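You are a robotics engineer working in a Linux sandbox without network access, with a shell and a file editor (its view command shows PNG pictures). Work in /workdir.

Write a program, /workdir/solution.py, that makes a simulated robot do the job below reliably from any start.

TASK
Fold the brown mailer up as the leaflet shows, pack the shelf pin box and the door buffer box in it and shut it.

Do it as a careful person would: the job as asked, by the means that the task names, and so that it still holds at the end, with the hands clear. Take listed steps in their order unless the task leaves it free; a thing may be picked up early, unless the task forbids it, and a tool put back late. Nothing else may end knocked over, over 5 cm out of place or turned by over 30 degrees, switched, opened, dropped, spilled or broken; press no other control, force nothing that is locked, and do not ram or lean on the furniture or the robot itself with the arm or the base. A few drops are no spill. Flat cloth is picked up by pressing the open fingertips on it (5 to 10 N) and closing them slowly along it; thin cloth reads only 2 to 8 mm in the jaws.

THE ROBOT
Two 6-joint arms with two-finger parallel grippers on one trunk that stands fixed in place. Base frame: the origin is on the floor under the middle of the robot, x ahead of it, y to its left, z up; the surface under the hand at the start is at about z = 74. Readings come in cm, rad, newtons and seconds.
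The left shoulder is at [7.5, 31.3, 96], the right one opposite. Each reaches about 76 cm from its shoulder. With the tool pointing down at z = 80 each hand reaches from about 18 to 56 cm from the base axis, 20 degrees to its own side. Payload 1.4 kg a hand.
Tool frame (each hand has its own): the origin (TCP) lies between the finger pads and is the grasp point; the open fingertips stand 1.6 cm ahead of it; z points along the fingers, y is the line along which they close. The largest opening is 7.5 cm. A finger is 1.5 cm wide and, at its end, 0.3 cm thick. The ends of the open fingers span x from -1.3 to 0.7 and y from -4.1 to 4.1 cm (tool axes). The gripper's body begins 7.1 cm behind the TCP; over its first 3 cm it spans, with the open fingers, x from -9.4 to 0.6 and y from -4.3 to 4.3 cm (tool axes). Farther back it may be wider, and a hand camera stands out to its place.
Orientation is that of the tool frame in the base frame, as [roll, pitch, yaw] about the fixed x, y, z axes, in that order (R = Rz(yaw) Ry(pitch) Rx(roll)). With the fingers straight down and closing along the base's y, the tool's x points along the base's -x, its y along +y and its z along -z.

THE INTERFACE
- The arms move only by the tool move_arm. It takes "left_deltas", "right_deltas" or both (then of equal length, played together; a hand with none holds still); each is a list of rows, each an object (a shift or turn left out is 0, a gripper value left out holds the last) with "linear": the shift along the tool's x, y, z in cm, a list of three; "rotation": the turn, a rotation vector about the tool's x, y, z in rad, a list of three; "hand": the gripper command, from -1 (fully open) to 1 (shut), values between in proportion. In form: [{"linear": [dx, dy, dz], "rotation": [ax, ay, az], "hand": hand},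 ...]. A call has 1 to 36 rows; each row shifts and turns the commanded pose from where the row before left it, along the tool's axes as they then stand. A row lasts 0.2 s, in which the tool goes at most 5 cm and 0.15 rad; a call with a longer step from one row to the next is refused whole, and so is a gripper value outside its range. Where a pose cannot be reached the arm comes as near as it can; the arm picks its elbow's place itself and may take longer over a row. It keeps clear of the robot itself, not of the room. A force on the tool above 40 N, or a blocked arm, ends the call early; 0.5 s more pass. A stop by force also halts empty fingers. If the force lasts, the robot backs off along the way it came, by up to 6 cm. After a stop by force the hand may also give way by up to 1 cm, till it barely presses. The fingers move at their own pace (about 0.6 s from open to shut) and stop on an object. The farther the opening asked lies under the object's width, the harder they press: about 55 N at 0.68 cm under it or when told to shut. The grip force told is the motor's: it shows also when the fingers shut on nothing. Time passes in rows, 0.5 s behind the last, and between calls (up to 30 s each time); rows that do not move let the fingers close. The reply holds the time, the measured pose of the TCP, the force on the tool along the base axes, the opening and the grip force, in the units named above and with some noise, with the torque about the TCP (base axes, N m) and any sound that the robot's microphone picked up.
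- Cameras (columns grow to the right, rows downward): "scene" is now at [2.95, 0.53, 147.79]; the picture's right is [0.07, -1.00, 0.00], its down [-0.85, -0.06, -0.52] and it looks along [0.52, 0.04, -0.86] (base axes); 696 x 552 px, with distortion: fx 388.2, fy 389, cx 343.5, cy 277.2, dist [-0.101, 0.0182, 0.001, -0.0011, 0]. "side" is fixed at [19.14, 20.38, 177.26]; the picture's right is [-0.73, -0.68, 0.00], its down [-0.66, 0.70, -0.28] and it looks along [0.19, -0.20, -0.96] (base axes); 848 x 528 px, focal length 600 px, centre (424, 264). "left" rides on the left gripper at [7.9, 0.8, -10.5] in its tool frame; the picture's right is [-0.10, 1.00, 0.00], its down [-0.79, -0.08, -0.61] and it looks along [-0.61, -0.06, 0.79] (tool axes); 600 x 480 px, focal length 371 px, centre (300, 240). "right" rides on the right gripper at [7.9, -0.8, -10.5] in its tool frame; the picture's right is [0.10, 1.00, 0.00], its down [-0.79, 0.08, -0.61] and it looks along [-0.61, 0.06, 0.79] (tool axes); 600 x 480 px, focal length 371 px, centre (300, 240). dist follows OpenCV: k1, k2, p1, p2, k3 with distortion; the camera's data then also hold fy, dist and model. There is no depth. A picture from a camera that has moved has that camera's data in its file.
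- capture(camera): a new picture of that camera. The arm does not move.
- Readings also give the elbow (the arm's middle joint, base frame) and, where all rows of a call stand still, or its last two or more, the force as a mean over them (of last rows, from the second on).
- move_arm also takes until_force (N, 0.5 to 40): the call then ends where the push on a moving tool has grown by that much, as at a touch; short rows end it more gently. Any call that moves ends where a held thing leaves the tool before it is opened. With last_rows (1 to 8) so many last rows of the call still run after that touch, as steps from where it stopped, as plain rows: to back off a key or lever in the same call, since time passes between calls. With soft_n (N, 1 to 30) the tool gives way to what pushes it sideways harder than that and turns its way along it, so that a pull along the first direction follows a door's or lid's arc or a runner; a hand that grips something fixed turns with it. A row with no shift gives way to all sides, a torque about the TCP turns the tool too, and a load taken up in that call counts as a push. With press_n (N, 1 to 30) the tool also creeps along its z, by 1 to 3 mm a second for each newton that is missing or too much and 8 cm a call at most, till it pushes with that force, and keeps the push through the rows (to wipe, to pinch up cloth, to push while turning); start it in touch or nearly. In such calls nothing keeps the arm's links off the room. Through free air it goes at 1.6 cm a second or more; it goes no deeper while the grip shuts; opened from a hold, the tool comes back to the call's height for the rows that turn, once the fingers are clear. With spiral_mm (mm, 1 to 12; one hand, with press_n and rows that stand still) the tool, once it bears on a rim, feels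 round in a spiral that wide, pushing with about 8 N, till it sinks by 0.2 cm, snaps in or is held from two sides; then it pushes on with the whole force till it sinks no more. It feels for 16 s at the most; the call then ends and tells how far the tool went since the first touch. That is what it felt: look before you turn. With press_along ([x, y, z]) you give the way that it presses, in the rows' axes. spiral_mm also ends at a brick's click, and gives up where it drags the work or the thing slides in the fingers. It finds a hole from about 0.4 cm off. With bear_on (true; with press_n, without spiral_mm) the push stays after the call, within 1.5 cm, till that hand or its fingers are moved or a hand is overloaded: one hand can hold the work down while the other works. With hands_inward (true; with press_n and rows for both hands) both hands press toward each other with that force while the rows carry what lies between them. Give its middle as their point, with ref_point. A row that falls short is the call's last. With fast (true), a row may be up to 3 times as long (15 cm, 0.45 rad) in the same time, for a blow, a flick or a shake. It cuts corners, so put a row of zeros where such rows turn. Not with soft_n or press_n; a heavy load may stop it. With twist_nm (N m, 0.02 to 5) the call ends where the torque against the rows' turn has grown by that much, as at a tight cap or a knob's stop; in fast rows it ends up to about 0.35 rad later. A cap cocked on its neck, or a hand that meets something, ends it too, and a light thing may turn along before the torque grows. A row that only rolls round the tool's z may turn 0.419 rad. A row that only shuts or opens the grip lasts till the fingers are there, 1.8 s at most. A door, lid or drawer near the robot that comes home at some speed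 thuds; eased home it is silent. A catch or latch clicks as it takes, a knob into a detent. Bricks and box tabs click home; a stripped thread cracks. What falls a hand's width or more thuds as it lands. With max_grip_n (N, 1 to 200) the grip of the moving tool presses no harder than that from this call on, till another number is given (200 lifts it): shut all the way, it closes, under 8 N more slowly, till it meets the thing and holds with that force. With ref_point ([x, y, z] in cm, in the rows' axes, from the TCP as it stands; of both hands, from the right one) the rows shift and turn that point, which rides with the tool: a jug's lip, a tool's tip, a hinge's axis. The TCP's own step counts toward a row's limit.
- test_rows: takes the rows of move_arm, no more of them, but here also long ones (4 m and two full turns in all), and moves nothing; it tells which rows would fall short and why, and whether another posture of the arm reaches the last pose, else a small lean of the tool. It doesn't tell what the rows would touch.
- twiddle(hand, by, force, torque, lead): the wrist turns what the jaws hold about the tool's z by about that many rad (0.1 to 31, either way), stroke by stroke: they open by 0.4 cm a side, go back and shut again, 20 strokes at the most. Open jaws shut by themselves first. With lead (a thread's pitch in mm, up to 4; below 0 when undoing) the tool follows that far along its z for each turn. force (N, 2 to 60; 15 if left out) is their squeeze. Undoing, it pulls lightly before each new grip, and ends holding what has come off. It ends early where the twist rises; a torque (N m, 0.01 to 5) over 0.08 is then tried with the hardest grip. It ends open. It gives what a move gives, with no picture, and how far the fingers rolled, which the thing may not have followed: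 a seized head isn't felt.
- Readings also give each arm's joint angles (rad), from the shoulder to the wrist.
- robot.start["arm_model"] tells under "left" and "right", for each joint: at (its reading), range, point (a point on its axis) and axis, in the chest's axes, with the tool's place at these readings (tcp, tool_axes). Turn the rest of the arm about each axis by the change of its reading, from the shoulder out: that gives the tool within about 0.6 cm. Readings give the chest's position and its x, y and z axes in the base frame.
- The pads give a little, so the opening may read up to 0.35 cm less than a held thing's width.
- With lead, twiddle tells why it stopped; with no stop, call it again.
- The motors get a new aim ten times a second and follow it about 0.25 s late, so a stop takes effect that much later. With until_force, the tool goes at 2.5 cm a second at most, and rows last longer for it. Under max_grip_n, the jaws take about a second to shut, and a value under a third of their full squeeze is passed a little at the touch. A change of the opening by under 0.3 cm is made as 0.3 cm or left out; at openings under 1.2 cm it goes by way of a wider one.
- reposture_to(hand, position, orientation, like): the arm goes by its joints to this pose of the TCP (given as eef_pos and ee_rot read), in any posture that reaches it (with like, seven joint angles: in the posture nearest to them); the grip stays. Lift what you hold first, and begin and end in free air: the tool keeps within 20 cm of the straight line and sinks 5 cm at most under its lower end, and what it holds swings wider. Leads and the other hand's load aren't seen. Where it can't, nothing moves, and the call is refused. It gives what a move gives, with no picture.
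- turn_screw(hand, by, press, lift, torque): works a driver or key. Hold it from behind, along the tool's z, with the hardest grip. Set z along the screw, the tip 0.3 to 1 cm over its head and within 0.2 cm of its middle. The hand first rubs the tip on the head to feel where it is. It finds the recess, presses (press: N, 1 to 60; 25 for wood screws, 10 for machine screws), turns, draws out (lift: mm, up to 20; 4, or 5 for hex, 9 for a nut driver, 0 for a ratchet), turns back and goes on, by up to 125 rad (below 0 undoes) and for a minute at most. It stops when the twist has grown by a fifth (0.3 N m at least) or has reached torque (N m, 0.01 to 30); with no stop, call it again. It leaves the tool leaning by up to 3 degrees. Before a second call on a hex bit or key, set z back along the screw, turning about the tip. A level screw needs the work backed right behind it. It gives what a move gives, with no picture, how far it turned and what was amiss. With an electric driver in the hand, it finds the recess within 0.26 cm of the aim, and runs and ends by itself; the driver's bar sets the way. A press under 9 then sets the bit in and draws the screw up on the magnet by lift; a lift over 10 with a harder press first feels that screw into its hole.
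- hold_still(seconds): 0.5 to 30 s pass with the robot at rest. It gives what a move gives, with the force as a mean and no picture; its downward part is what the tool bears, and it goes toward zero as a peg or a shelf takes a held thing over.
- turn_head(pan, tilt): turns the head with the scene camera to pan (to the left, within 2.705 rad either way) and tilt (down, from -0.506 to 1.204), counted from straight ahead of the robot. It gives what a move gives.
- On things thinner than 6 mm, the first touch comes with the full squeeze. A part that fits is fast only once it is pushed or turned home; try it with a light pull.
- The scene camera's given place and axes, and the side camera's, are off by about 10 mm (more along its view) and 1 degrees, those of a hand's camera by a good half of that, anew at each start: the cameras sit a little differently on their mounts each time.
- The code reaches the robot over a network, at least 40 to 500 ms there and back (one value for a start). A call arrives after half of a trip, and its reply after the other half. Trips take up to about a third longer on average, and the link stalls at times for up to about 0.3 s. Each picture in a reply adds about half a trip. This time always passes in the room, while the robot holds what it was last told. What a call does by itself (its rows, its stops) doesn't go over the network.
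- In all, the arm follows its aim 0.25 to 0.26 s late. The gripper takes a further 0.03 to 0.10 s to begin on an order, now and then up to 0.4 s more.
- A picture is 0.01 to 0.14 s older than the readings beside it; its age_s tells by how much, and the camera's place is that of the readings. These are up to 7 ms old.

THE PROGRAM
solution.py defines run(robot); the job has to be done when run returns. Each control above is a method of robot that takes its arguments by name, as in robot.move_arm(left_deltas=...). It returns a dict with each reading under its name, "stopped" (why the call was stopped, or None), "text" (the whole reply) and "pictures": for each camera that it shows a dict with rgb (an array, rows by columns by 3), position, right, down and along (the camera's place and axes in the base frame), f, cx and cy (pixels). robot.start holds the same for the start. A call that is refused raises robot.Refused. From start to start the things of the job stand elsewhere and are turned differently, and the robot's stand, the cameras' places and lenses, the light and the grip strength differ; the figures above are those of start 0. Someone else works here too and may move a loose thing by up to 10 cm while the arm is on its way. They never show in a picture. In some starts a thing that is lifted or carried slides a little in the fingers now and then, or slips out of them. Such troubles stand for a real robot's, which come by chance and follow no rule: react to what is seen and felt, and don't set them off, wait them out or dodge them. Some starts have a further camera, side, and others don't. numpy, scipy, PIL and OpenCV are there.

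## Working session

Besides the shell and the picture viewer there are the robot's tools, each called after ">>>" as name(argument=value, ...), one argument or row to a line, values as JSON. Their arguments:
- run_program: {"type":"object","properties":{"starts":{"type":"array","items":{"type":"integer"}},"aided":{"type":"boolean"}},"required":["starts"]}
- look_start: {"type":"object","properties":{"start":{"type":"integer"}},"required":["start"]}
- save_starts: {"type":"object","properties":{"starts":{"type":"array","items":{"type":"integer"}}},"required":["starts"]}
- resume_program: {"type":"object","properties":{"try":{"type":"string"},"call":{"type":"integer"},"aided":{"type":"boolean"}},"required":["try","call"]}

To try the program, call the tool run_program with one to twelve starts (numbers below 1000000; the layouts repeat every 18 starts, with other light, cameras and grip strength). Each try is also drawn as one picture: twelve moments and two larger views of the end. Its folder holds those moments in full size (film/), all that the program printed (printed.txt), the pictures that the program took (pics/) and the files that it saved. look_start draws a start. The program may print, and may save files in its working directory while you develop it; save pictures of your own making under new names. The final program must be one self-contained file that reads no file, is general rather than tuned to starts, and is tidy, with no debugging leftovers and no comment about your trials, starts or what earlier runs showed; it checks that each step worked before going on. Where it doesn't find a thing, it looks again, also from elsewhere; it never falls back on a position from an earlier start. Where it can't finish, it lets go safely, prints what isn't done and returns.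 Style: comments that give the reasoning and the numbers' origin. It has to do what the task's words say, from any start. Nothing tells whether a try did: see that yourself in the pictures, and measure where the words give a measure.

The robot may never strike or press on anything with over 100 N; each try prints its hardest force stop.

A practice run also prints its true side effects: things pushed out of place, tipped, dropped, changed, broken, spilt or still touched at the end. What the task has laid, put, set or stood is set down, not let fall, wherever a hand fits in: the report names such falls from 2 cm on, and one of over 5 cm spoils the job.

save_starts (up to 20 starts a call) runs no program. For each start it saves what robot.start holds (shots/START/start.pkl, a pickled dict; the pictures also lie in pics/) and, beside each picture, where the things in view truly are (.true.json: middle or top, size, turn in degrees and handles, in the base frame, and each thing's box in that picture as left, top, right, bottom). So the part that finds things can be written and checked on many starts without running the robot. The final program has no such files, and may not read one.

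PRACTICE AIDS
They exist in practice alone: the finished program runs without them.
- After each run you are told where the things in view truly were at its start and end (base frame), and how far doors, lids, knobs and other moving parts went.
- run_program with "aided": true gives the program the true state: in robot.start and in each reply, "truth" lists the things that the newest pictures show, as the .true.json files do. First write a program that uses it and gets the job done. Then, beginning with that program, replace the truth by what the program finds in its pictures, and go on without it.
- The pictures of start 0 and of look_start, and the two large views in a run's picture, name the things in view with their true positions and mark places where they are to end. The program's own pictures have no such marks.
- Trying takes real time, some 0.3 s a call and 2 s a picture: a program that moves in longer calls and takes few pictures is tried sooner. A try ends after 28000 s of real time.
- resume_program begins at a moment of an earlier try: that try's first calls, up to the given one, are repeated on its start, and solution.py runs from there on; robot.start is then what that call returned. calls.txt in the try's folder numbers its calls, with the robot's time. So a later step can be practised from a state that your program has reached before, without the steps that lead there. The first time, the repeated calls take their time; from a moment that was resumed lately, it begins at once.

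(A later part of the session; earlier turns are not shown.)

```bash
cd /workdir && cat src/c3_walls.py src/c4_sides.py
```

```text
# ---------------------------------------------------------------- back wall and front wall
# A crease is elastic for some 13 degrees and then yields under a steady moment. Let go, it
# keeps a good half of its greatest bend, and some more if it was held there for a while.
# So each fold is taken far past its place.

# Moment under which a crease gives way, N cm; about 2 for each cm of its length.
YIELD = {"wall": 42, "tuck": 37, "side": 26, "ear": 11}
FOLDED = {"back": 8, "lid": 8}      # how unsure these creases are while the lid leans back


def flat_x(job):
    """Where the blank lies for the back wall: the wing within reach, the base clear of the deck."""
    return np.clip(job.far_limit - TUCK_Y - TUCK, 27, 29.7)


def box_x(job):
    """Where the rest is done: the front wall's edge clear of the deck, the leaning lid clear of the leaflet."""
    return np.clip(job.far_limit - 20, 40, 41)


def by_one_finger(job, hand, point, lean, gap, push, which, forward=0):
    """A pose from the end of its inner finger (which = 1) or outer finger (-1), with the jaws across the mailer."""
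    outward = vec(SIGN[hand] * cos(lean), 0, -sin(lean))
    return job.pose(point + which * outward * (gap + FINGER) / 2, leaning(hand, lean, forward), -ALONG_Y, gap, push)


def curl_wing(job, y, squeeze):
    """Gives the right wing a first bend. One fingertip stands beside its crease, and the hand rolls
    about it while the other pad has the wing's edge by friction alone. Tells whether that held."""
    rig, inset, shut = job.rig, (OPEN - WING) / 2, WING - 0.7
    pivot = vec(WING_X - inset - FINGER, y, CARD)

    def rolled(lean, width, gap, down, up):
        normal = vec(-sin(lean), 0, cos(lean))
        lever = vec(cos(lean), 0, sin(lean)) * (width / 2 + FINGER)
        return job.pose(pivot + lever, sin(19) * ALONG_Y - cos(19) * normal, -ALONG_Y, gap,
                        normal * up - UP * down, np.cross(lever, normal * up + UP * down))

    level = -np.degrees(CARD / OPEN)
    pivot[2] += job.press({"right": rolled(level, OPEN, OPEN, 0, 0)}, 10)["right"]
    rig.move("right", rolled(level, OPEN, OPEN, 25, -4))
    # The outer finger slides up to the edge only while it bears lightly on the table, so it is relieved by degrees.
    rig.move("right", *[rolled(lean, OPEN - inset, shut, 25, up) for lean, up in np.linspace((level, -4), (1, 5), 22)],
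             max_grip_n=squeeze)
    width = rig.opening("right")
    rig.move("right", rolled(10, width, shut, 25, 5), step=0.7)
    held = rig.opening("right") > shut + 0.3
    if held:
        with suppress(Stopped):
            rig.move("right", rolled(28, width, shut, 25, 5), step=0.9)
    free = rig.goal["right"].eased().but(gap=OPEN)
    rig.move("right", free.shifted(0.5 * UP), free.shifted(4 * UP), max_grip_n=FULL_GRIP)
    return held


def scoop_wing(job):
    """The lower finger slides over the table, under the bent wing, and raises it into the jaws."""
    rig = job.rig

    def at(x, z, push=(0, 0, 0), gap=5):
        return by_one_finger(job, "right", vec(WING_X + x, 20.5, z), 55, gap, push, -1)

    rig.move("right", at(WING + 2, 3), step=1.5)
    rig.move("right", at(WING + 1.6, 0.2), at(WING + 1.6, 0.2, (0, 0, -3)), step=0.5)
    rig.move("right", at(WING + 0.6, 0.2, (-2, 0, -3)), at(WING - 1.2, 0.2, (-3, 0, -2)), at(2.7, 1.7, (-1, 0, 3)), step=0.35)
    job.shut_on_card("right", at(2.7, 1.7, gap=0), 20)


def on_wing(job, back, lid, wing, slant, moments=(0, 0), gap=0):
    """The right hand on the right wing, putting these moments on the back wall's and the lid's crease."""
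    pose = job.pose((12.9, 20.5, CARD / 2), (-cos(slant), -sin(slant), 0), -ALONG_Y, gap,
                    panel="right wing", back=back, lid=lid, **{"right wing": wing})
    levers = job.local(pose.tip)[1:] - [(HALF_Y, 0), (HALF_Y + WALL * cos(back), WALL * sin(back))]
    # Least effort, with 10 N cm of twist counted as 1 N.
    along, up, twist = np.linalg.lstsq(np.c_[-levers[:, 1], levers[:, 0], [10, 10]], vec(*moments), rcond=None)[0]
    rot = turn(UP, job.shape["yaw"])
    return pose.but(push=rot @ vec(0, along, up), twist=rot @ vec(10 * twist, 0, 0))


def take_wing(job):
    """Gets the right wing between the pads, whether it lies flat or stands in the air."""
    if "back" in job.shape:
        angles = job.shape["back"], job.shape["lid"], job.shape["right wing"]
        job.pinch("right", on_wing(job, *angles, 0, gap=6), 20, 5)
        return
    if not any(curl_wing(job, y, squeeze) for y, squeeze in ((20, 13), (21, 16), (19.5, 11))):
        raise Trouble("the wing's edge slips off the pad")
    scoop_wing(job)


def back_wall_stands(job):
    job.look([{"back": back, "lid": lid} for back, lid in ((72, -40), (45, -20), (40, 0), (20, 0), (0, 0))], **FOLDED)
    return job.shape["back"] > 52 and job.shape["lid"] < -25


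def fold_back_wall(job):
    """The wall is too low to take hold of, so the lid is its handle, and gets bent backward for that."""
    rig = job.rig
    if "back" in job.shape:
        if back_wall_stands(job):
            return
        put_mailer(job, flat_x(job), **FOLDED)
    else:
        put_mailer(job, flat_x(job))
    job.press({"left": job.pose((-5, -2.2, CARD), leaning("left", 11), -ALONG_X)}, 22)
    held = rig.pose("left").tip
    take_wing(job)
    if job.shape.get("lid", 0) > -20:
        job.shape.update({"back": 30, "lid": 0, "right wing": 15})
        rig.move("right", *[on_wing(job, *a) for a in (
            (15, 5, 40, 5, (40, 20)), (45, 6, 40, 15, (42, 20)), (82, 6, 30, 22, (42, 20)), (50, 3, 35, 25, (5, 0)))], step=1)
        job.still_holds("right")
        # Lid and wall now stand in one line, and only a twist of the hand can break that backward.
        rig.move("right", *[on_wing(job, *a) for a in (
            (48, -10, 35, 25, (0, -35)), (52, -28, 35, 25, (5, -40)), (75, -38, 25, 28, (30, -40)))], step=1, max_grip_n=FULL_GRIP)
    job.shape.update(back=65, lid=-40)
    rig.move("right", on_wing(job, 100, -48, 15, 33, (42, -40)), on_wing(job, 135, -70, 10, 42, (45, -40)),
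             on_wing(job, 144, -77, 10, 44, (55, -40)), step=1, max_grip_n=FULL_GRIP)
    rig.wait(20)
    rig.move("right", on_wing(job, 120, -62, 18, 35, (20, -20)), on_wing(job, 88, -42, 35, 24), step=1)
    job.still_holds("right")
    # Both hands take the mailer away from the deck. The holder's tip tells where it has got to.
    onward = vec(box_x(job) - job.shape["x"], 0, 0)
    eased = rig.goal["left"].but(push=(0, 0, -9))
    rig.move("left", eased)
    rig.move_together({"right": [rig.goal["right"], *[rig.goal["right"].shifted(onward)] * 2],
                       "left": [eased.but(push=(5, 0, -9)), eased.shifted(onward).but(push=(5, 0, -9)), eased.shifted(onward)]}, step=0.8)
    job.shape = changed(job.shape, ("x", "y"), rig.pose("left").tip - held)
    job.shape.update({"left back ear": -10, "right back ear": -10})
    job.lift_off("left")
    crease_front_wall(job)
    if not back_wall_stands(job):
        raise Trouble("the back wall sprang back")


def crease_front_wall(job):
    """With the front wall held down and the base raised by the wing, that crease gets a first bend."""
    rig = job.rig
    job.press({"left": job.pose((-6, -8.8, CARD), leaning("left", 20), -ALONG_X)}, 24)
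    held, (rot, shift) = rig.goal["right"].eased(), placements(job.shape)["base"]
    axis, pivot = rot[:, 0], shift - HALF_Y * rot[:, 1]

    def raised(angle, moment):
        lever = turn(axis, angle) @ (held.tip - pivot)
        onward = np.cross(axis, lever)
        return held.but(tip=pivot + lever, rot=turn(axis, angle) @ held.rot, push=moment * onward / (onward @ onward))

    rig.move("right", *[raised(angle, YIELD["wall"]) for angle in (2, 10, 20, 30, 42)], step=1, max_grip_n=FULL_GRIP)
    rig.wait(5)
    rig.move("right", raised(25, 20), raised(10, 0), raised(0, 0), step=1.5)
    free = held.but(gap=4)
    rig.move("right", free, free, free, job.shifted(free, 4, -2.5, 2))
    job.lift_off("left")
    job.shape.update({"front": 12, "right wing": 18})


def on_front_wall(job, angle, moment=YIELD["wall"], clear=0):
    """The right hand's closed fingers behind the front wall, 1.5 cm from its edge."""
    along, normal, crease = vec(0, -cos(angle), sin(angle)), vec(0, sin(angle), cos(angle)), vec(4, -HALF_Y, CARD / 2)
    if angle <= 90:
        edge = crease + WALL * along
        tip = edge - vec(0, 0.65 + clear, min(np.interp(angle, [20, 70], [2.2, 1.6]), edge[2] - 0.2))
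        # While the wall lies low only friction lifts it, which takes a push toward the crease.
        push = moment / WALL * (normal - along * np.interp(angle, [20, 60], [1.05, 0]))
    else:
        tip = crease + (WALL - 1.5) * along - normal * CARD / 2 - 0.5 * sin(angle) * ALONG_Y
        push = moment / (WALL - 1.5) * normal
    fingers = leaning("right", np.interp(angle, [20, 90], [10, 36]), np.interp(angle, [20, 60], [5, 0]))
    return job.pose(tip, fingers, ALONG_X, push=push)


def sweep_front_wall(job, farthest):
    rig = job.rig
    job.press({"left": job.pose((-3.5, 2.2, CARD), leaning("left", 37), -ALONG_X)}, 26)
    holding, angle = rig.goal["left"], job.shape["front"]

    def sweep(poses, step):
        """The holder pushes against the sweeping hand, so that the table needn't."""
        rig.move_together({"right": poses, "left": [holding.but(push=holding.push - pose.push * [1, 1, 0]) for pose in poses]}, step=step)

    start = on_front_wall(job, angle, 0, 1.5)
    rig.travel(right=start.shifted(9 * UP))
    rig.move("right", start, on_front_wall(job, angle, 0, 0.3), step=1.5)
    if angle < 25:
        # The fingers roll up toward the edge as it rises, so they back off once and go in deeper.
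        sweep([on_front_wall(job, a) for a in np.linspace(angle, 70, 8)], 0.5)
        sweep([on_front_wall(job, *a) for a in ((55, 20), (35, 0), (20, 0, 1.2), (20, 0, 0.3))], 1)
        angle = 20
    sweep([on_front_wall(job, a) for a in np.linspace(angle, farthest - 7, 12)] + [on_front_wall(job, farthest, 60)], 0.5)
    if rig.lag("right") < 2:
        rig.wait(30)
        sweep([on_front_wall(job, *a) for a in ((130, 30), (110, 20), (90, 10), (65, 0))], 2.5)
    job.lift_off("right")
    rig.move("right", job.shifted(rig.goal["right"], 7, 0, 0))
    job.lift_off("left")


def fold_front_wall(job):
    """The wall has to end upright within ten degrees, else the sides jam on its ears."""
    for farthest in (142, 146, 152, 158):
        put_mailer(job, box_x(job), 1.3, **FOLDED)
        if job.shape.get("front", 0) < 6:
            take_wing(job)
            crease_front_wall(job)
            job.look(**FOLDED)
        sweep_front_wall(job, farthest)
        job.shape.update({"left front ear": -10, "right front ear": -10})
        job.inspect("right", 11, 15, [{"front": angle} for angle in (86, 70, 45, 25, 5)])
        if job.shape["front"] > 80:
            return
    raise Trouble("the front wall springs back")


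# ---------------------------------------------------------------- ears and sides

EAR_IN = 60     # from this angle on, the side pushes an ear the rest of the way


def sweep_ear(job, hand, wall):
    """Sweeps an ear round with the closed fingers."""
    rig, s, t, ear = job.rig, SIGN[hand], 1 if wall == "back" else -1, f"{hand} {wall} ear"
    radius = 4.2

    def at(angle, moment=YIELD["ear"]):
        # Pushed high up, a front ear would tip its wall inward and dig into the side panel.
        low = np.interp(angle, [50, 110], [1, 0]) if wall == "front" else 0
        rot, shift = job.frame(ear, **{ear: angle})
        tip = rot @ vec(s * (EAR_X + radius), t * (HALF_Y + 3.5 - 2.2 * low), -0.6) + shift
        # At a lean of 43 degrees the fingers' slanting edge stands upright, like a rod.
        return job.pose(tip, leaning(hand, 43 - 4 * low, 15 * low), s * ALONG_X, push=rot[:, 2] * moment / radius)

    rot, shift = job.frame(ear, **{ear: min(job.shape[ear], 0)})
    behind = np.max(t * (SLABS[ear] @ rot.T + shift)[:, 1]) + 1.8
    start = job.shifted(at(0, 0), 0, t * behind - job.local(at(0).tip)[1], 0)
    rig.travel(**{hand: job.shifted(start, 5 * s, 0, 8)})
    rig.move(hand, job.shifted(start, 5 * s, 0, 0), start)
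    rig.move(hand, *[at(angle) for angle in np.linspace(0, 150, 10)], step=0.6)
    rig.wait(10)
    rig.move(hand, *[at(angle, 0) for angle in (130, 110, 90, 65)], step=1)
    rig.move(hand, job.shifted(rig.goal[hand], 2 * s, 0, 0), job.shifted(rig.goal[hand], 3 * s, 0, 6))
    job.shape[ear] = 83


def fold_ears(job, hand):
    holder, ears = OTHER[hand], [f"{hand} {wall} ear" for wall in ("back", "front")]
    put_mailer(job, box_x(job), 2, **FOLDED)
    job.press({holder: job.pose((SIGN[holder] * 3, -2.5, CARD), leaning(holder, 12, 8), -ALONG_Y)}, 22)
    for wall in ("back", "front"):
        if job.shape[f"{hand} {wall} ear"] < EAR_IN:
            sweep_ear(job, hand, wall)
    job.lift_off(holder)
    job.look(**FOLDED)
    likely = (85, 85), (85, 40), (85, 0), (40, 85), (0, 85), (40, 40), (0, 0)
    job.inspect(hand, 11, 15, [{"front": job.shape["front"] - 4, **dict(zip(ears, angles))} for angles in likely])
    if min(job.shape[ear] for ear in ears) < EAR_IN:
        raise Trouble(f"an ear on the {hand} sprang back")


def hold_by_ear(job, hand):
    """Pinches a folded back ear, stands the back wall upright by it and bears down."""
    s, ear = SIGN[hand], f"{hand} back ear"

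    # The wrist doesn't reach far enough to follow a wall that has sagged.
    forward = turn(ALONG_X, max(85 - job.shape["back"], 0))

    def at(gap):
        pose = job.pose((s * (EAR_X + 3.8), HALF_Y + 3.2, CARD / 2), (-s * sin(25), -cos(25), 0), s * ALONG_X, gap, panel=ear)
        rot = turn(UP, job.shape["yaw"])
        return pose.but(rot=rot @ forward @ rot.T @ pose.rot)

    job.pinch(hand, at(4.5), FULL_GRIP, 9)
    job.shape.update({"back": 90, ear: 86})
    job.rig.move(hand, at(0).but(push=-3 * UP), at(0).but(push=-12 * UP), step=0.6)


def right_front_wall(job):
    """Folding the ears has pushed the front wall out a little, and its crease's friction keeps it there."""
    start = on_front_wall(job, 65, 0, 1)
    job.rig.travel(right=start.shifted(7 * UP))
    job.rig.move("right", start)
    job.rig.move("right", *[on_front_wall(job, *a) for a in ((75, 5), (90, 15), (96, 18), (90, 0), (65, 0))], step=0.6)
    job.lift_off("right")


def astride_side(job, hand, gap, lean=0, inward=0.4, height=3.6):
    return job.pose((SIGN[hand] * (HALF_X - inward), 0.5, height), leaning(hand, lean, 15), -ALONG_Y, gap)


def hold_by_side(job, hand):
    """Grips a finished side and bears down."""
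    job.pinch(hand, astride_side(job, hand, 4), 25, 9)
    job.rig.move(hand, job.rig.goal[hand].but(push=-12 * UP))


def side_creases(hand, *angles):
    return dict(zip((f"{hand} outer", f"{hand} rim", f"{hand} inner"), angles))


def raise_side(job, hand):
    """Gets a finger under the edge of the side's three panels and stands them up."""
    rig, s, holder = job.rig, SIGN[hand], OTHER[hand]

    def under(angle, clear=0):
        lean, gap = np.interp(angle, [15, 75], [45, 0]), np.interp(angle, [45, 75], [0, 5.5])
        along, normal = vec(s * cos(angle), 0, sin(angle)), vec(-s * sin(angle), 0, cos(angle))
        edge = vec(s * (HALF_X + clear), 0.5, CARD / 2) + (SIDE_X - HALF_X) * along
        point = edge + 2.6 * leaning(hand, lean) + 0.6 * vec(s * cos(lean), 0, -sin(lean))
        push = (normal - along * cos(angle)) * (clear == 0) * YIELD["side"] / (SIDE_X - HALF_X)
        return by_one_finger(job, hand, point, lean, gap, push, 1, 15)

    # The holder tips the box, so that the panel's edge leaves the table.
    held, (rot, shift) = rig.goal[holder], placements(job.shape)["base"]
    pivot, tilt = rot @ vec(-s * HALF_X, 0, 0) + shift, turn(rot[:, 1], -s * 8)
    tipped = Pose(pivot + tilt @ (held.tip - pivot), tilt @ held.rot, held.gap, -4 * UP, -s * 30 * rot[:, 1])
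    rig.move(holder, tipped, step=0.6)
    rig.travel(**{hand: under(13, 4).shifted(7 * UP)})
    rig.move(hand, under(13, 4), under(13, 0.5), step=1.2)
    rig.move_together({holder: [held], hand: [under(20)]}, step=0.5)
    rig.move(hand, *[under(angle) for angle in (30, 45, 60, 75, 90)], step=0.8)


def curl_side(job, hand):
    """The inner finger takes the inner wall over the ears and down, till the jaws are astride the side."""
    rig, s, radius = job.rig, SIGN[hand], 4.0

    def over(bend):
        rim = min(0.6 * bend, 90)
        rot, shift = job.frame(f"{hand} inner", **side_creases(hand, 90, rim, bend - rim))
        point = rot @ vec(s * (INNER_X + radius), 0.5, -FINGER / 2) + shift
        gap = np.clip(HALF_X - s * point[0] + np.interp(bend, [95, 115], [1.2, 0]), 0.8, 5.5)
        push = rot[:, 2] * YIELD["side"] / radius
        if bend > 90:       # from here on the jaws do the sideways part
            push = vec(-s, 0, push[2] * (bend < 140))
        return by_one_finger(job, hand, point, 0, gap if bend > 60 else 5.5, push, 1, 15)

    def beside(outer, lean, gap, down=0):
        normal = vec(-s * sin(outer), 0, cos(outer))
        point = vec(s * (HALF_X + 4.5 * cos(outer)), 0.5, 4.5 * sin(outer)) - FINGER * normal
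        return by_one_finger(job, hand, point, lean, gap, 4 * normal - down * UP, -1, 25)

    if job.shape[f"{hand} rim"] < 30:
        raise_side(job, hand)
        way = [over(bend) for bend in (20, 40, 60, 75, 90, 105)]
    else:
        # A side that has sprung back keeps its curl. The outer finger stands it up, and the hand rolls over it.
        way = [beside(*a) for a in ((35, 55, OPEN), (65, 55, OPEN), (90, 55, OPEN), (90, 30, 6, 3), (90, 15, 5, 5))]
        rig.travel(**{hand: job.shifted(way[0].eased(), 6 * s, 0, 7)})
        rig.move(hand, job.shifted(way[0].eased(), 6 * s, 0, 0))
    rig.move(hand, *way, *[over(bend) for bend in (120, 135, 150)], step=0.5, max_grip_n=FULL_GRIP)


def snap_tabs(job, hand):
    """Squeezes the inner wall home. Rolling the hand lets it ride up, so that its two tabs pass
    over the base; then the pads wipe it down, and the tabs drop into their slots."""
    rig, clicks = job.rig, job.rig.clicks

    def at(*args):
        return astride_side(job, hand, *args)

    rig.move(hand, at(2.0, 0, 1.0), *[at(0, 2, 0.8)] * 4, step=0.3, max_grip_n=FULL_GRIP)
    if rig.opening(hand) < 0.6:
        raise Trouble(f"the {hand} side is not between the fingers")
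    rig.move(hand, *[at(0, 9, 0.5)] * 4, at(0), at(0), step=0.5)
    rig.move(hand, *[at(2.6)] * 4)
    high, low = at(0, -3, 0.4, 3.0), at(0, -3, 0.4, 2.2)
    for lean in (6, 9, 6, 12, 9):
        if rig.clicks >= clicks + 2:
            break
        rig.move(hand, at(2.6, lean, 0.4, 3.0))
        rig.move(hand, *[at(0, lean, 0.4, 3.0)] * 6, max_grip_n=25)
        rig.move(hand, *[at(0, a, 0.4, 3.0) for a in (0, 0, -6, -6, -3)], step=0.5)
        rig.move(hand, *[high] * 4, max_grip_n=12)
        with suppress(Stopped):
            rig.move(hand, high.but(push=-15 * UP), *[low.but(push=-20 * UP)] * 5, step=0.15)
        rig.move(hand, low, *[low.but(gap=2.6)] * 3, at(2.6), max_grip_n=FULL_GRIP)
    if rig.clicks == clicks:
        raise Trouble(f"the {hand} side's tabs didn't click home")


def fold_side(job, hand):
    """Folds one side up, over the ears and down inside, while the other hand has the box in its grip."""
    holder, outer = OTHER[hand], f"{hand} outer"
    if outer in job.shape:
        likely = (0, 0, 0), (25, 0, 0), (45, 10, 15), (52, 55, 45), (90, 80, 100)
        job.look([side_creases(hand, *angles) for angles in likely], **FOLDED)
    else:
        put_mailer(job, box_x(job), 2, **FOLDED)
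        job.shape.update(side_creases(hand, 0, 0, 0))
    if f"{holder} outer" in job.shape:
        hold_by_side(job, holder)
    else:
        hold_by_ear(job, holder)
        if job.shape[outer] < 30:
            right_front_wall(job)
    if job.shape[outer] < 80:
        curl_side(job, hand)
    else:
        job.rig.travel(**{hand: astride_side(job, hand, 5).back(9)})
        job.rig.move(hand, astride_side(job, hand, 5))
    snap_tabs(job, hand)
    job.shape.update(side_creases(hand, 90, 80, 100), front=90, back=90, **{f"{hand} back ear": 90, f"{hand} front ear": 90})
    job.let_go(hand)
    job.let_go(holder, 3, 5)
    job.lift_off(holder)


def seat_tabs(job):
    """A press on each rim takes the tabs all the way into their slots."""
    job.look(lid=8)
    for hand in HANDS:
        higher = job.press({hand: job.pose((SIGN[hand] * (HALF_X - 0.6), -1, WALL + CARD), -UP, SIGN[hand] * ALONG_X)}, 24)
        job.lift_off(hand)
        job.park()
        if abs(higher[hand]) > 1:
            raise Trouble(f"the {hand} rim is not at its height")
        job.shape.update(side_creases(hand, 90, 90, 90))
```

```bash
cd /workdir && cat src/a_geom.py src/b1_vision.py src/b2_arm.py
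```

```text
from contextlib import suppress
from functools import partial
from itertools import product

import cv2
import numpy as np
from scipy.spatial.transform import Rotation

# ---------------------------------------------------------------- geometry
# Lengths are in cm and angles in degrees unless a name says otherwise.

TABLE = 74.0
UP = np.array([0.0, 0.0, 1.0])


def vec(*values):
    return np.array(values, float)


def unit(v):
    return np.asarray(v, float) / np.linalg.norm(v)


def sin(degrees):
    return np.sin(np.radians(degrees))


def cos(degrees):
    return np.cos(np.radians(degrees))


def wrap(degrees, period=360):
    return (degrees + period / 2) % period - period / 2


def exp_rot(w):
    """Rotation matrix of a rotation vector in rad."""
    return cv2.Rodrigues(np.asarray(w, float))[0]


def log_rot(matrix):
    return Rotation.from_matrix(matrix).as_rotvec()


def turn(axis, degrees):
    return exp_rot(unit(axis) * np.radians(degrees))


def axes(z, x):
    """Tool axes with the fingers along z and the camera's side as near to x as may be."""
    z = unit(z)
    x = unit(x - z * np.dot(x, z))
    return np.stack([x, np.cross(z, x), z], 1)


# ---------------------------------------------------------------- the blank
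# Mailer frame: origin on the table under the middle of the base, x to the right,
# y toward the lid. The outline was traced from a rectified picture of the flat blank.

CARD = 0.3
HALF_X, HALF_Y, WALL = 10.8, 6.65, 6.3
EAR_X, EAR = 10.48, 6.15
RIM_X, INNER_X, SIDE_X = 17.1, 17.8, 23.85
LID_Y, TUCK_Y, TUCK = 12.95, 25.95, 5.7
WING_X, WING = 9.65, 5.45


def blank_panels():
    """name -> (parent, point on the crease, crease axis, convex outline); parents come first."""
    def both(half):
        return half + [(-x, y) for x, y in half[::-1]]

    panels = {
        "base": (None, None, None, both([(HALF_X, -HALF_Y), (HALF_X, HALF_Y)])),
        "front": ("base", (0, -HALF_Y), (-1, 0, 0), both([(EAR_X, -LID_Y), (EAR_X, -HALF_Y)])),
        "back": ("base", (0, HALF_Y), (1, 0, 0), both([(EAR_X, HALF_Y), (EAR_X, LID_Y)])),
        "lid": ("back", (0, LID_Y), (1, 0, 0), both([(WING_X, LID_Y), (WING_X, TUCK_Y)])),
        "tuck": ("lid", (0, TUCK_Y), (1, 0, 0),
                 both([(9.27, TUCK_Y), (9.27, 29.8), (9.0, 30.7), (8.3, 31.4), (7.4, TUCK_Y + TUCK)])),
    }
    ear = [(EAR_X, 7.0), (EAR_X + EAR, 7.0), (EAR_X + EAR, 11.1), (14.3, 12.45), (EAR_X, 12.75)]
    right = {
        "front ear": ("front", EAR_X, [(x, -y) for x, y in ear]),
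        "back ear": ("back", EAR_X, ear),
        "outer": ("base", HALF_X, [(HALF_X, -6.7), (RIM_X, -6.7), (RIM_X, 6.7), (HALF_X, 6.7)]),
        "rim": ("outer", RIM_X, [(RIM_X, -6.35), (INNER_X, -6.35), (INNER_X, 6.35), (RIM_X, 6.35)]),
        "inner": ("rim", INNER_X, [(INNER_X, -6.35), (SIDE_X, -6.1), (SIDE_X, 6.1), (INNER_X, 6.35)]),
        "wing": ("lid", WING_X, [(WING_X, 13.15), (10.9, 13.5), (12.2, 14.35), (13.5, 15.8),
                                 (WING_X + WING, 18.5), (WING_X + WING, 23.4), (WING_X, 25.25)]),
    }
    for side, s in (("right", 1), ("left", -1)):
        for name, (parent, x0, outline) in right.items():
            parent = parent if parent in panels else f"{side} {parent}"
            panels[f"{side} {name}"] = (parent, (s * x0, 0), (0, -s, 0), [(s * x, y) for x, y in outline])
    return panels


PANELS = blank_panels()


def placements(shape):
    """name -> (R, t) that takes a point of the flat blank to the base frame.

    shape holds the mailer's x, y and yaw, and the angle of each crease that isn't flat."""
    out = {"base": (turn(UP, shape["yaw"]), vec(shape["x"], shape["y"], TABLE))}
    for name, (parent, point, axis, _) in PANELS.items():
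        if parent:
            rot, shift = out[parent]
            bend, pivot = turn(axis, shape.get(name, 0)), vec(*point, CARD / 2)
            out[name] = (rot @ bend, rot @ (pivot - bend @ pivot) + shift)
    return out


# ---------------------------------------------------------------- seeing

class View:
    """A picture with its camera, and how much each pixel looks like brown card."""

    def __init__(self, picture):
        self.rgb = picture["rgb"].astype(np.float32)
        self.position = vec(*picture["position"])
        given = np.array([picture["right"], picture["down"], picture["along"]], float).T
        u, _, vt = np.linalg.svd(given)
        self.axes = u @ vt
        self.focal = vec(picture["f"], picture.get("fy", picture["f"]))
        self.centre = vec(picture["cx"], picture["cy"])
        self.dist = picture.get("dist", [0] * 5)
        self.slack = 12 if self.position[2] > 135 else 60       # pixels that an outline may be off
        self.hidden = np.zeros(self.rgb.shape[:2], np.uint8)
        smooth = cv2.GaussianBlur(self.rgb, (0, 0), 0.8)
        # Red against blue, relative to the brightness, so that shadows drop out.
        self.warmth = (smooth[..., 0] - smooth[..., 2]) / (smooth.sum(2) + 20)

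    def project(self, points, camera=None):
        position, rot = camera or (self.position, self.axes)
        d = (points - position) @ rot
        x, y = (d[..., i] / np.maximum(d[..., 2], 1) for i in (0, 1))
        k1, k2, p1, p2, k3 = self.dist
        r2 = np.minimum(x * x + y * y, 2)
        gain = 1 + k1 * r2 + k2 * r2 ** 2 + k3 * r2 ** 3
        bent = [x * gain + 2 * p1 * x * y + p2 * (r2 + 2 * x * x), y * gain + p1 * (r2 + 2 * y * y) + 2 * p2 * x * y]
        return np.stack(bent, -1) * self.focal + self.centre


def sample(image, uv, outside=0):
    uv = uv.astype(np.float32)
    return cv2.remap(image, uv[..., 0], uv[..., 1], cv2.INTER_LINEAR, borderValue=outside)


def fill_hull(mask, uv, value=1):
    hull = cv2.convexHull(np.round(np.clip(uv, -5000, 5000) * 16).astype(np.int32))
    cv2.fillConvexPoly(mask, hull, value, shift=4)


def slab(name):
    """A panel's corners on both faces of the flat card."""
    return np.array([(x, y, z) for z in (0, CARD) for x, y in PANELS[name][3]])


def edge_points(name, spacing=0.6):
    """Points along a panel's edges, on both faces, each with a second one a little farther along."""
    corners = np.array(PANELS[name][3])
    pairs = []
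    for a, b in zip(corners, np.roll(corners, -1, 0)):
        count = max(1, round(np.linalg.norm(b - a) / spacing))
        for t in (np.arange(count) + 0.5) / count:
            p = a + (b - a) * t
            pairs += [[(*p, z), (*(p + 0.1 * unit(b - a)), z)] for z in (0, CARD)]
    return np.array(pairs)


SLABS = {name: slab(name) for name in PANELS}
EDGES = {name: edge_points(name) for name in PANELS}


def mailer_edges(shape):
    placed = placements(shape)
    return np.concatenate([EDGES[name] @ rot.T + shift for name, (rot, shift) in placed.items()])


def match_outline(view, camera, shape, reach):
    """Pairs the outline of the mailer, as modelled, with the nearest step from card to table.

    Returns the model points' indices, the pixels found, the normals there, and the
    number of points that should have been in sight."""
    mask = np.zeros(view.warmth.shape, np.uint8)
    middles = []
    for name, (rot, shift) in placements(shape).items():
        corners = SLABS[name] @ rot.T + shift
        fill_hull(mask, view.project(corners, camera))
        middles += [corners.mean(0)] * len(EDGES[name])
    points = mailer_edges(shape)
    uv = view.project(points, camera)
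    along, uv = uv[:, 1] - uv[:, 0], uv[:, 0]
    normal = along[:, ::-1] * [1, -1] / (np.linalg.norm(along, axis=1, keepdims=True) + 1e-9)
    normal *= np.sign(np.sum(normal * (uv - view.project(np.array(middles), camera)), 1))[:, None]
    outside = uv[:, None] + normal[:, None] * vec(1.6, 3.5)[:, None]
    free = (sample(mask, outside, 1) == 0).all(1) & (sample(view.hidden, outside, 1) == 0).all(1)
    index = np.flatnonzero(free & ((points[:, 0] - camera[0]) @ camera[1][:, 2] > 3))
    if not len(index):
        return index, np.zeros((0, 2)), np.zeros((0, 2)), 0
    steps = np.arange(-reach - 3, reach + 3.1, 0.5)
    rays = uv[index, None] + normal[index, None] * steps[:, None]
    sideways = normal[index, None, ::-1] * [1, -1]
    # The weakest of three parallel rays counts, which drops edges that run another way.
    profiles = [sample(view.warmth, rays + k * sideways) for k in (-3, 0, 3)]
    drop = np.min([p[:, :-8] - p[:, 8:] for p in profiles], 0)
    blocked = sample(view.hidden, rays, 1) > 0
    drop[blocked[:, :-8] | blocked[:, 8:]] = 0
    best = np.argmax(drop * (1 - 0.4 * np.abs(steps[4:-4]) / reach), 1)
    rows = np.arange(len(index))
    window = np.clip(best[:, None] + np.arange(-4, 5), 0, drop.shape[1] - 1)
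    weight = np.maximum(drop[rows[:, None], window], 0) ** 2 + 1e-12
    offset = (weight * steps[4:-4][window]).sum(1) / weight.sum(1)
    good = drop[rows, best] > 0.04
    found = uv[index] + normal[index] * offset[:, None]
    return index[good], found[good], normal[index][good], len(index)


def fit_outline(views, model, spread, reaches, extra=lambda p: np.zeros(0)):
    """Least squares on outlines. model(p) gives the mailer's shape and each view's camera.

    spread is the standard deviation that p has about zero beforehand; extra(p) gives further
    misses in pixels. Returns p and, for each view, the share of the outline in sight that
    lies where the fit puts it."""
    p = np.zeros(len(spread))
    for reach in reaches:
        shape, cameras = model(p)
        matches = [match_outline(v, c, shape, min(reach, v.slack)) for v, c in zip(views, cameras)]

        def misses(q):
            shape, cameras = model(q)
            points = mailer_edges(shape)[:, 0]
            return [np.sum((v.project(points[index], c) - found) * normal, 1)
                    for v, c, (index, found, normal, _) in zip(views, cameras, matches)] + [extra(q)]

        miss = np.concatenate(misses(p))
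        slope = np.stack([(np.concatenate(misses(p + d)) - miss) * 100 for d in np.diag(spread) / 100], 1)
        step = np.zeros(len(p))
        for _ in range(8):
            # Neighbouring points err together, so each counts as if 3 px uncertain.
            weight = 1 / (1 + ((miss + slope @ step) / max(reach / 4, 0.8)) ** 2) ** 2 / 9
            weight[len(weight) - len(extra(p)):] = 1
            normal = slope.T * weight
            step = -np.linalg.solve(normal @ slope + np.eye(len(p)), normal @ miss + p / spread)
        p = p + step * spread
    return p, [np.sum(np.abs(m) < 1.5) / max(match[3], 1) for m, match in zip(misses(p), matches)]


def nudged(camera, p):
    """A camera or tool pose, shifted by p[:3] and turned by p[3:] (rad) along its own axes."""
    return camera[0] + camera[1] @ p[:3], camera[1] @ exp_rot(p[3:6])


# ---------------------------------------------------------------- the arms

HANDS = ("left", "right")
SIGN = {"left": -1, "right": 1}     # of x in the mailer frame
JOINTS = [0, 1, 3, 4, 5, 6]         # the third of the seven readings is no joint
TIP = vec(0.1, 0, 1.6)              # midway between the fingers' ends, in the tool frame
OPEN = 7.5
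# Found by pressing a fingertip on the table: how far each joint stays behind its
# aim, and how far it bends on top of what it reads, in rad for each N cm.
SOFTNESS = 0.01 / vec(300, 360, 350, 20, 16, 10)
FLEX = 0.01 / vec(1500, 1800, 1200, 150, 90, 100)
WEIGHT = vec(0, 0, -10)             # of wrist and gripper, in N


class Arm:
    """One arm's kinematics. Angles called true have the zero errors and the bending added."""

    def __init__(self, model, chest):
        self.rest = vec(*model["at"])[JOINTS]
        self.limits = np.array(model["range"], float)[JOINTS].T
        self.points = np.array(model["point"], float)[JOINTS] + chest
        self.axes = np.array([unit(a) for a in np.array(model["axis"], float)[JOINTS]])
        u, _, vt = np.linalg.svd(np.array(model["tool_axes"], float).T)
        self.tool = vec(*model["tcp"]) + chest, u @ vt
        self.zero = np.zeros(6)

    def forward(self, angles):
        """The tip's place, the tool's axes, and the Jacobian (tip's shift, then turn)."""
        rot, shift = np.eye(3), np.zeros(3)
        points, spins = np.zeros((6, 3)), np.zeros((6, 3))
        for i in range(6):
            points[i], spins[i] = rot @ self.points[i] + shift, rot @ self.axes[i]
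            step = exp_rot(spins[i] * (angles[i] - self.rest[i]))
            rot, shift = step @ rot, step @ (shift - points[i]) + points[i]
        tip = rot @ (self.tool[0] + self.tool[1] @ TIP) + shift
        return tip, rot @ self.tool[1], np.hstack([np.cross(spins, tip - points), spins]).T

    def inverse(self, tip, rot, angles):
        """Angles for a pose, from a guess near them, and by how many cm they miss it."""
        scale = vec(1, 1, 1, 20, 20, 20)
        for _ in range(40):
            at, axes_at, jacobian = self.forward(angles)
            miss = np.r_[tip - at, cv2.Rodrigues(rot @ axes_at.T)[0].ravel()] * scale
            if np.abs(miss).max() < 0.005:
                break
            jacobian = jacobian * scale[:, None]
            step = np.linalg.solve(jacobian.T @ jacobian + 0.3 * np.eye(6), jacobian.T @ miss)
            angles = np.clip(angles + step * min(1, 0.4 / np.abs(step).max()), *self.limits)
        return angles, np.linalg.norm(miss)

    def facing(self, tip, rot):
        """A guess for inverse: elbow up, turned toward the place, the wrist rolled to suit."""
        out = tip - 25 * rot[:, 2] - self.points[0]
        angles = vec(np.arctan2(out[1], out[0]) * self.axes[0, 2], 0.6, 1.7, 0.8, np.pi / 2, 0)
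        _, at, jacobian = self.forward(angles)
        swung = exp_rot(np.cross(at[:, 2], rot[:, 2])) @ at
        roll = np.arctan2(np.cross(swung[:, 0], rot[:, 0]) @ rot[:, 2], swung[:, 0] @ rot[:, 0])
        angles[5] = roll * np.sign(jacobian[3:, 5] @ at[:, 2])
        return np.clip(angles, *self.limits)

    def error(self, angles, zero=None):
        """True angles less read ones, for the unloaded arm."""
        _, rot, jacobian = self.forward(angles)
        torque = jacobian.T @ np.r_[WEIGHT, np.cross(-15.6 * rot[:, 2], WEIGHT)]
        return (self.zero if zero is None else zero) + FLEX * torque
```

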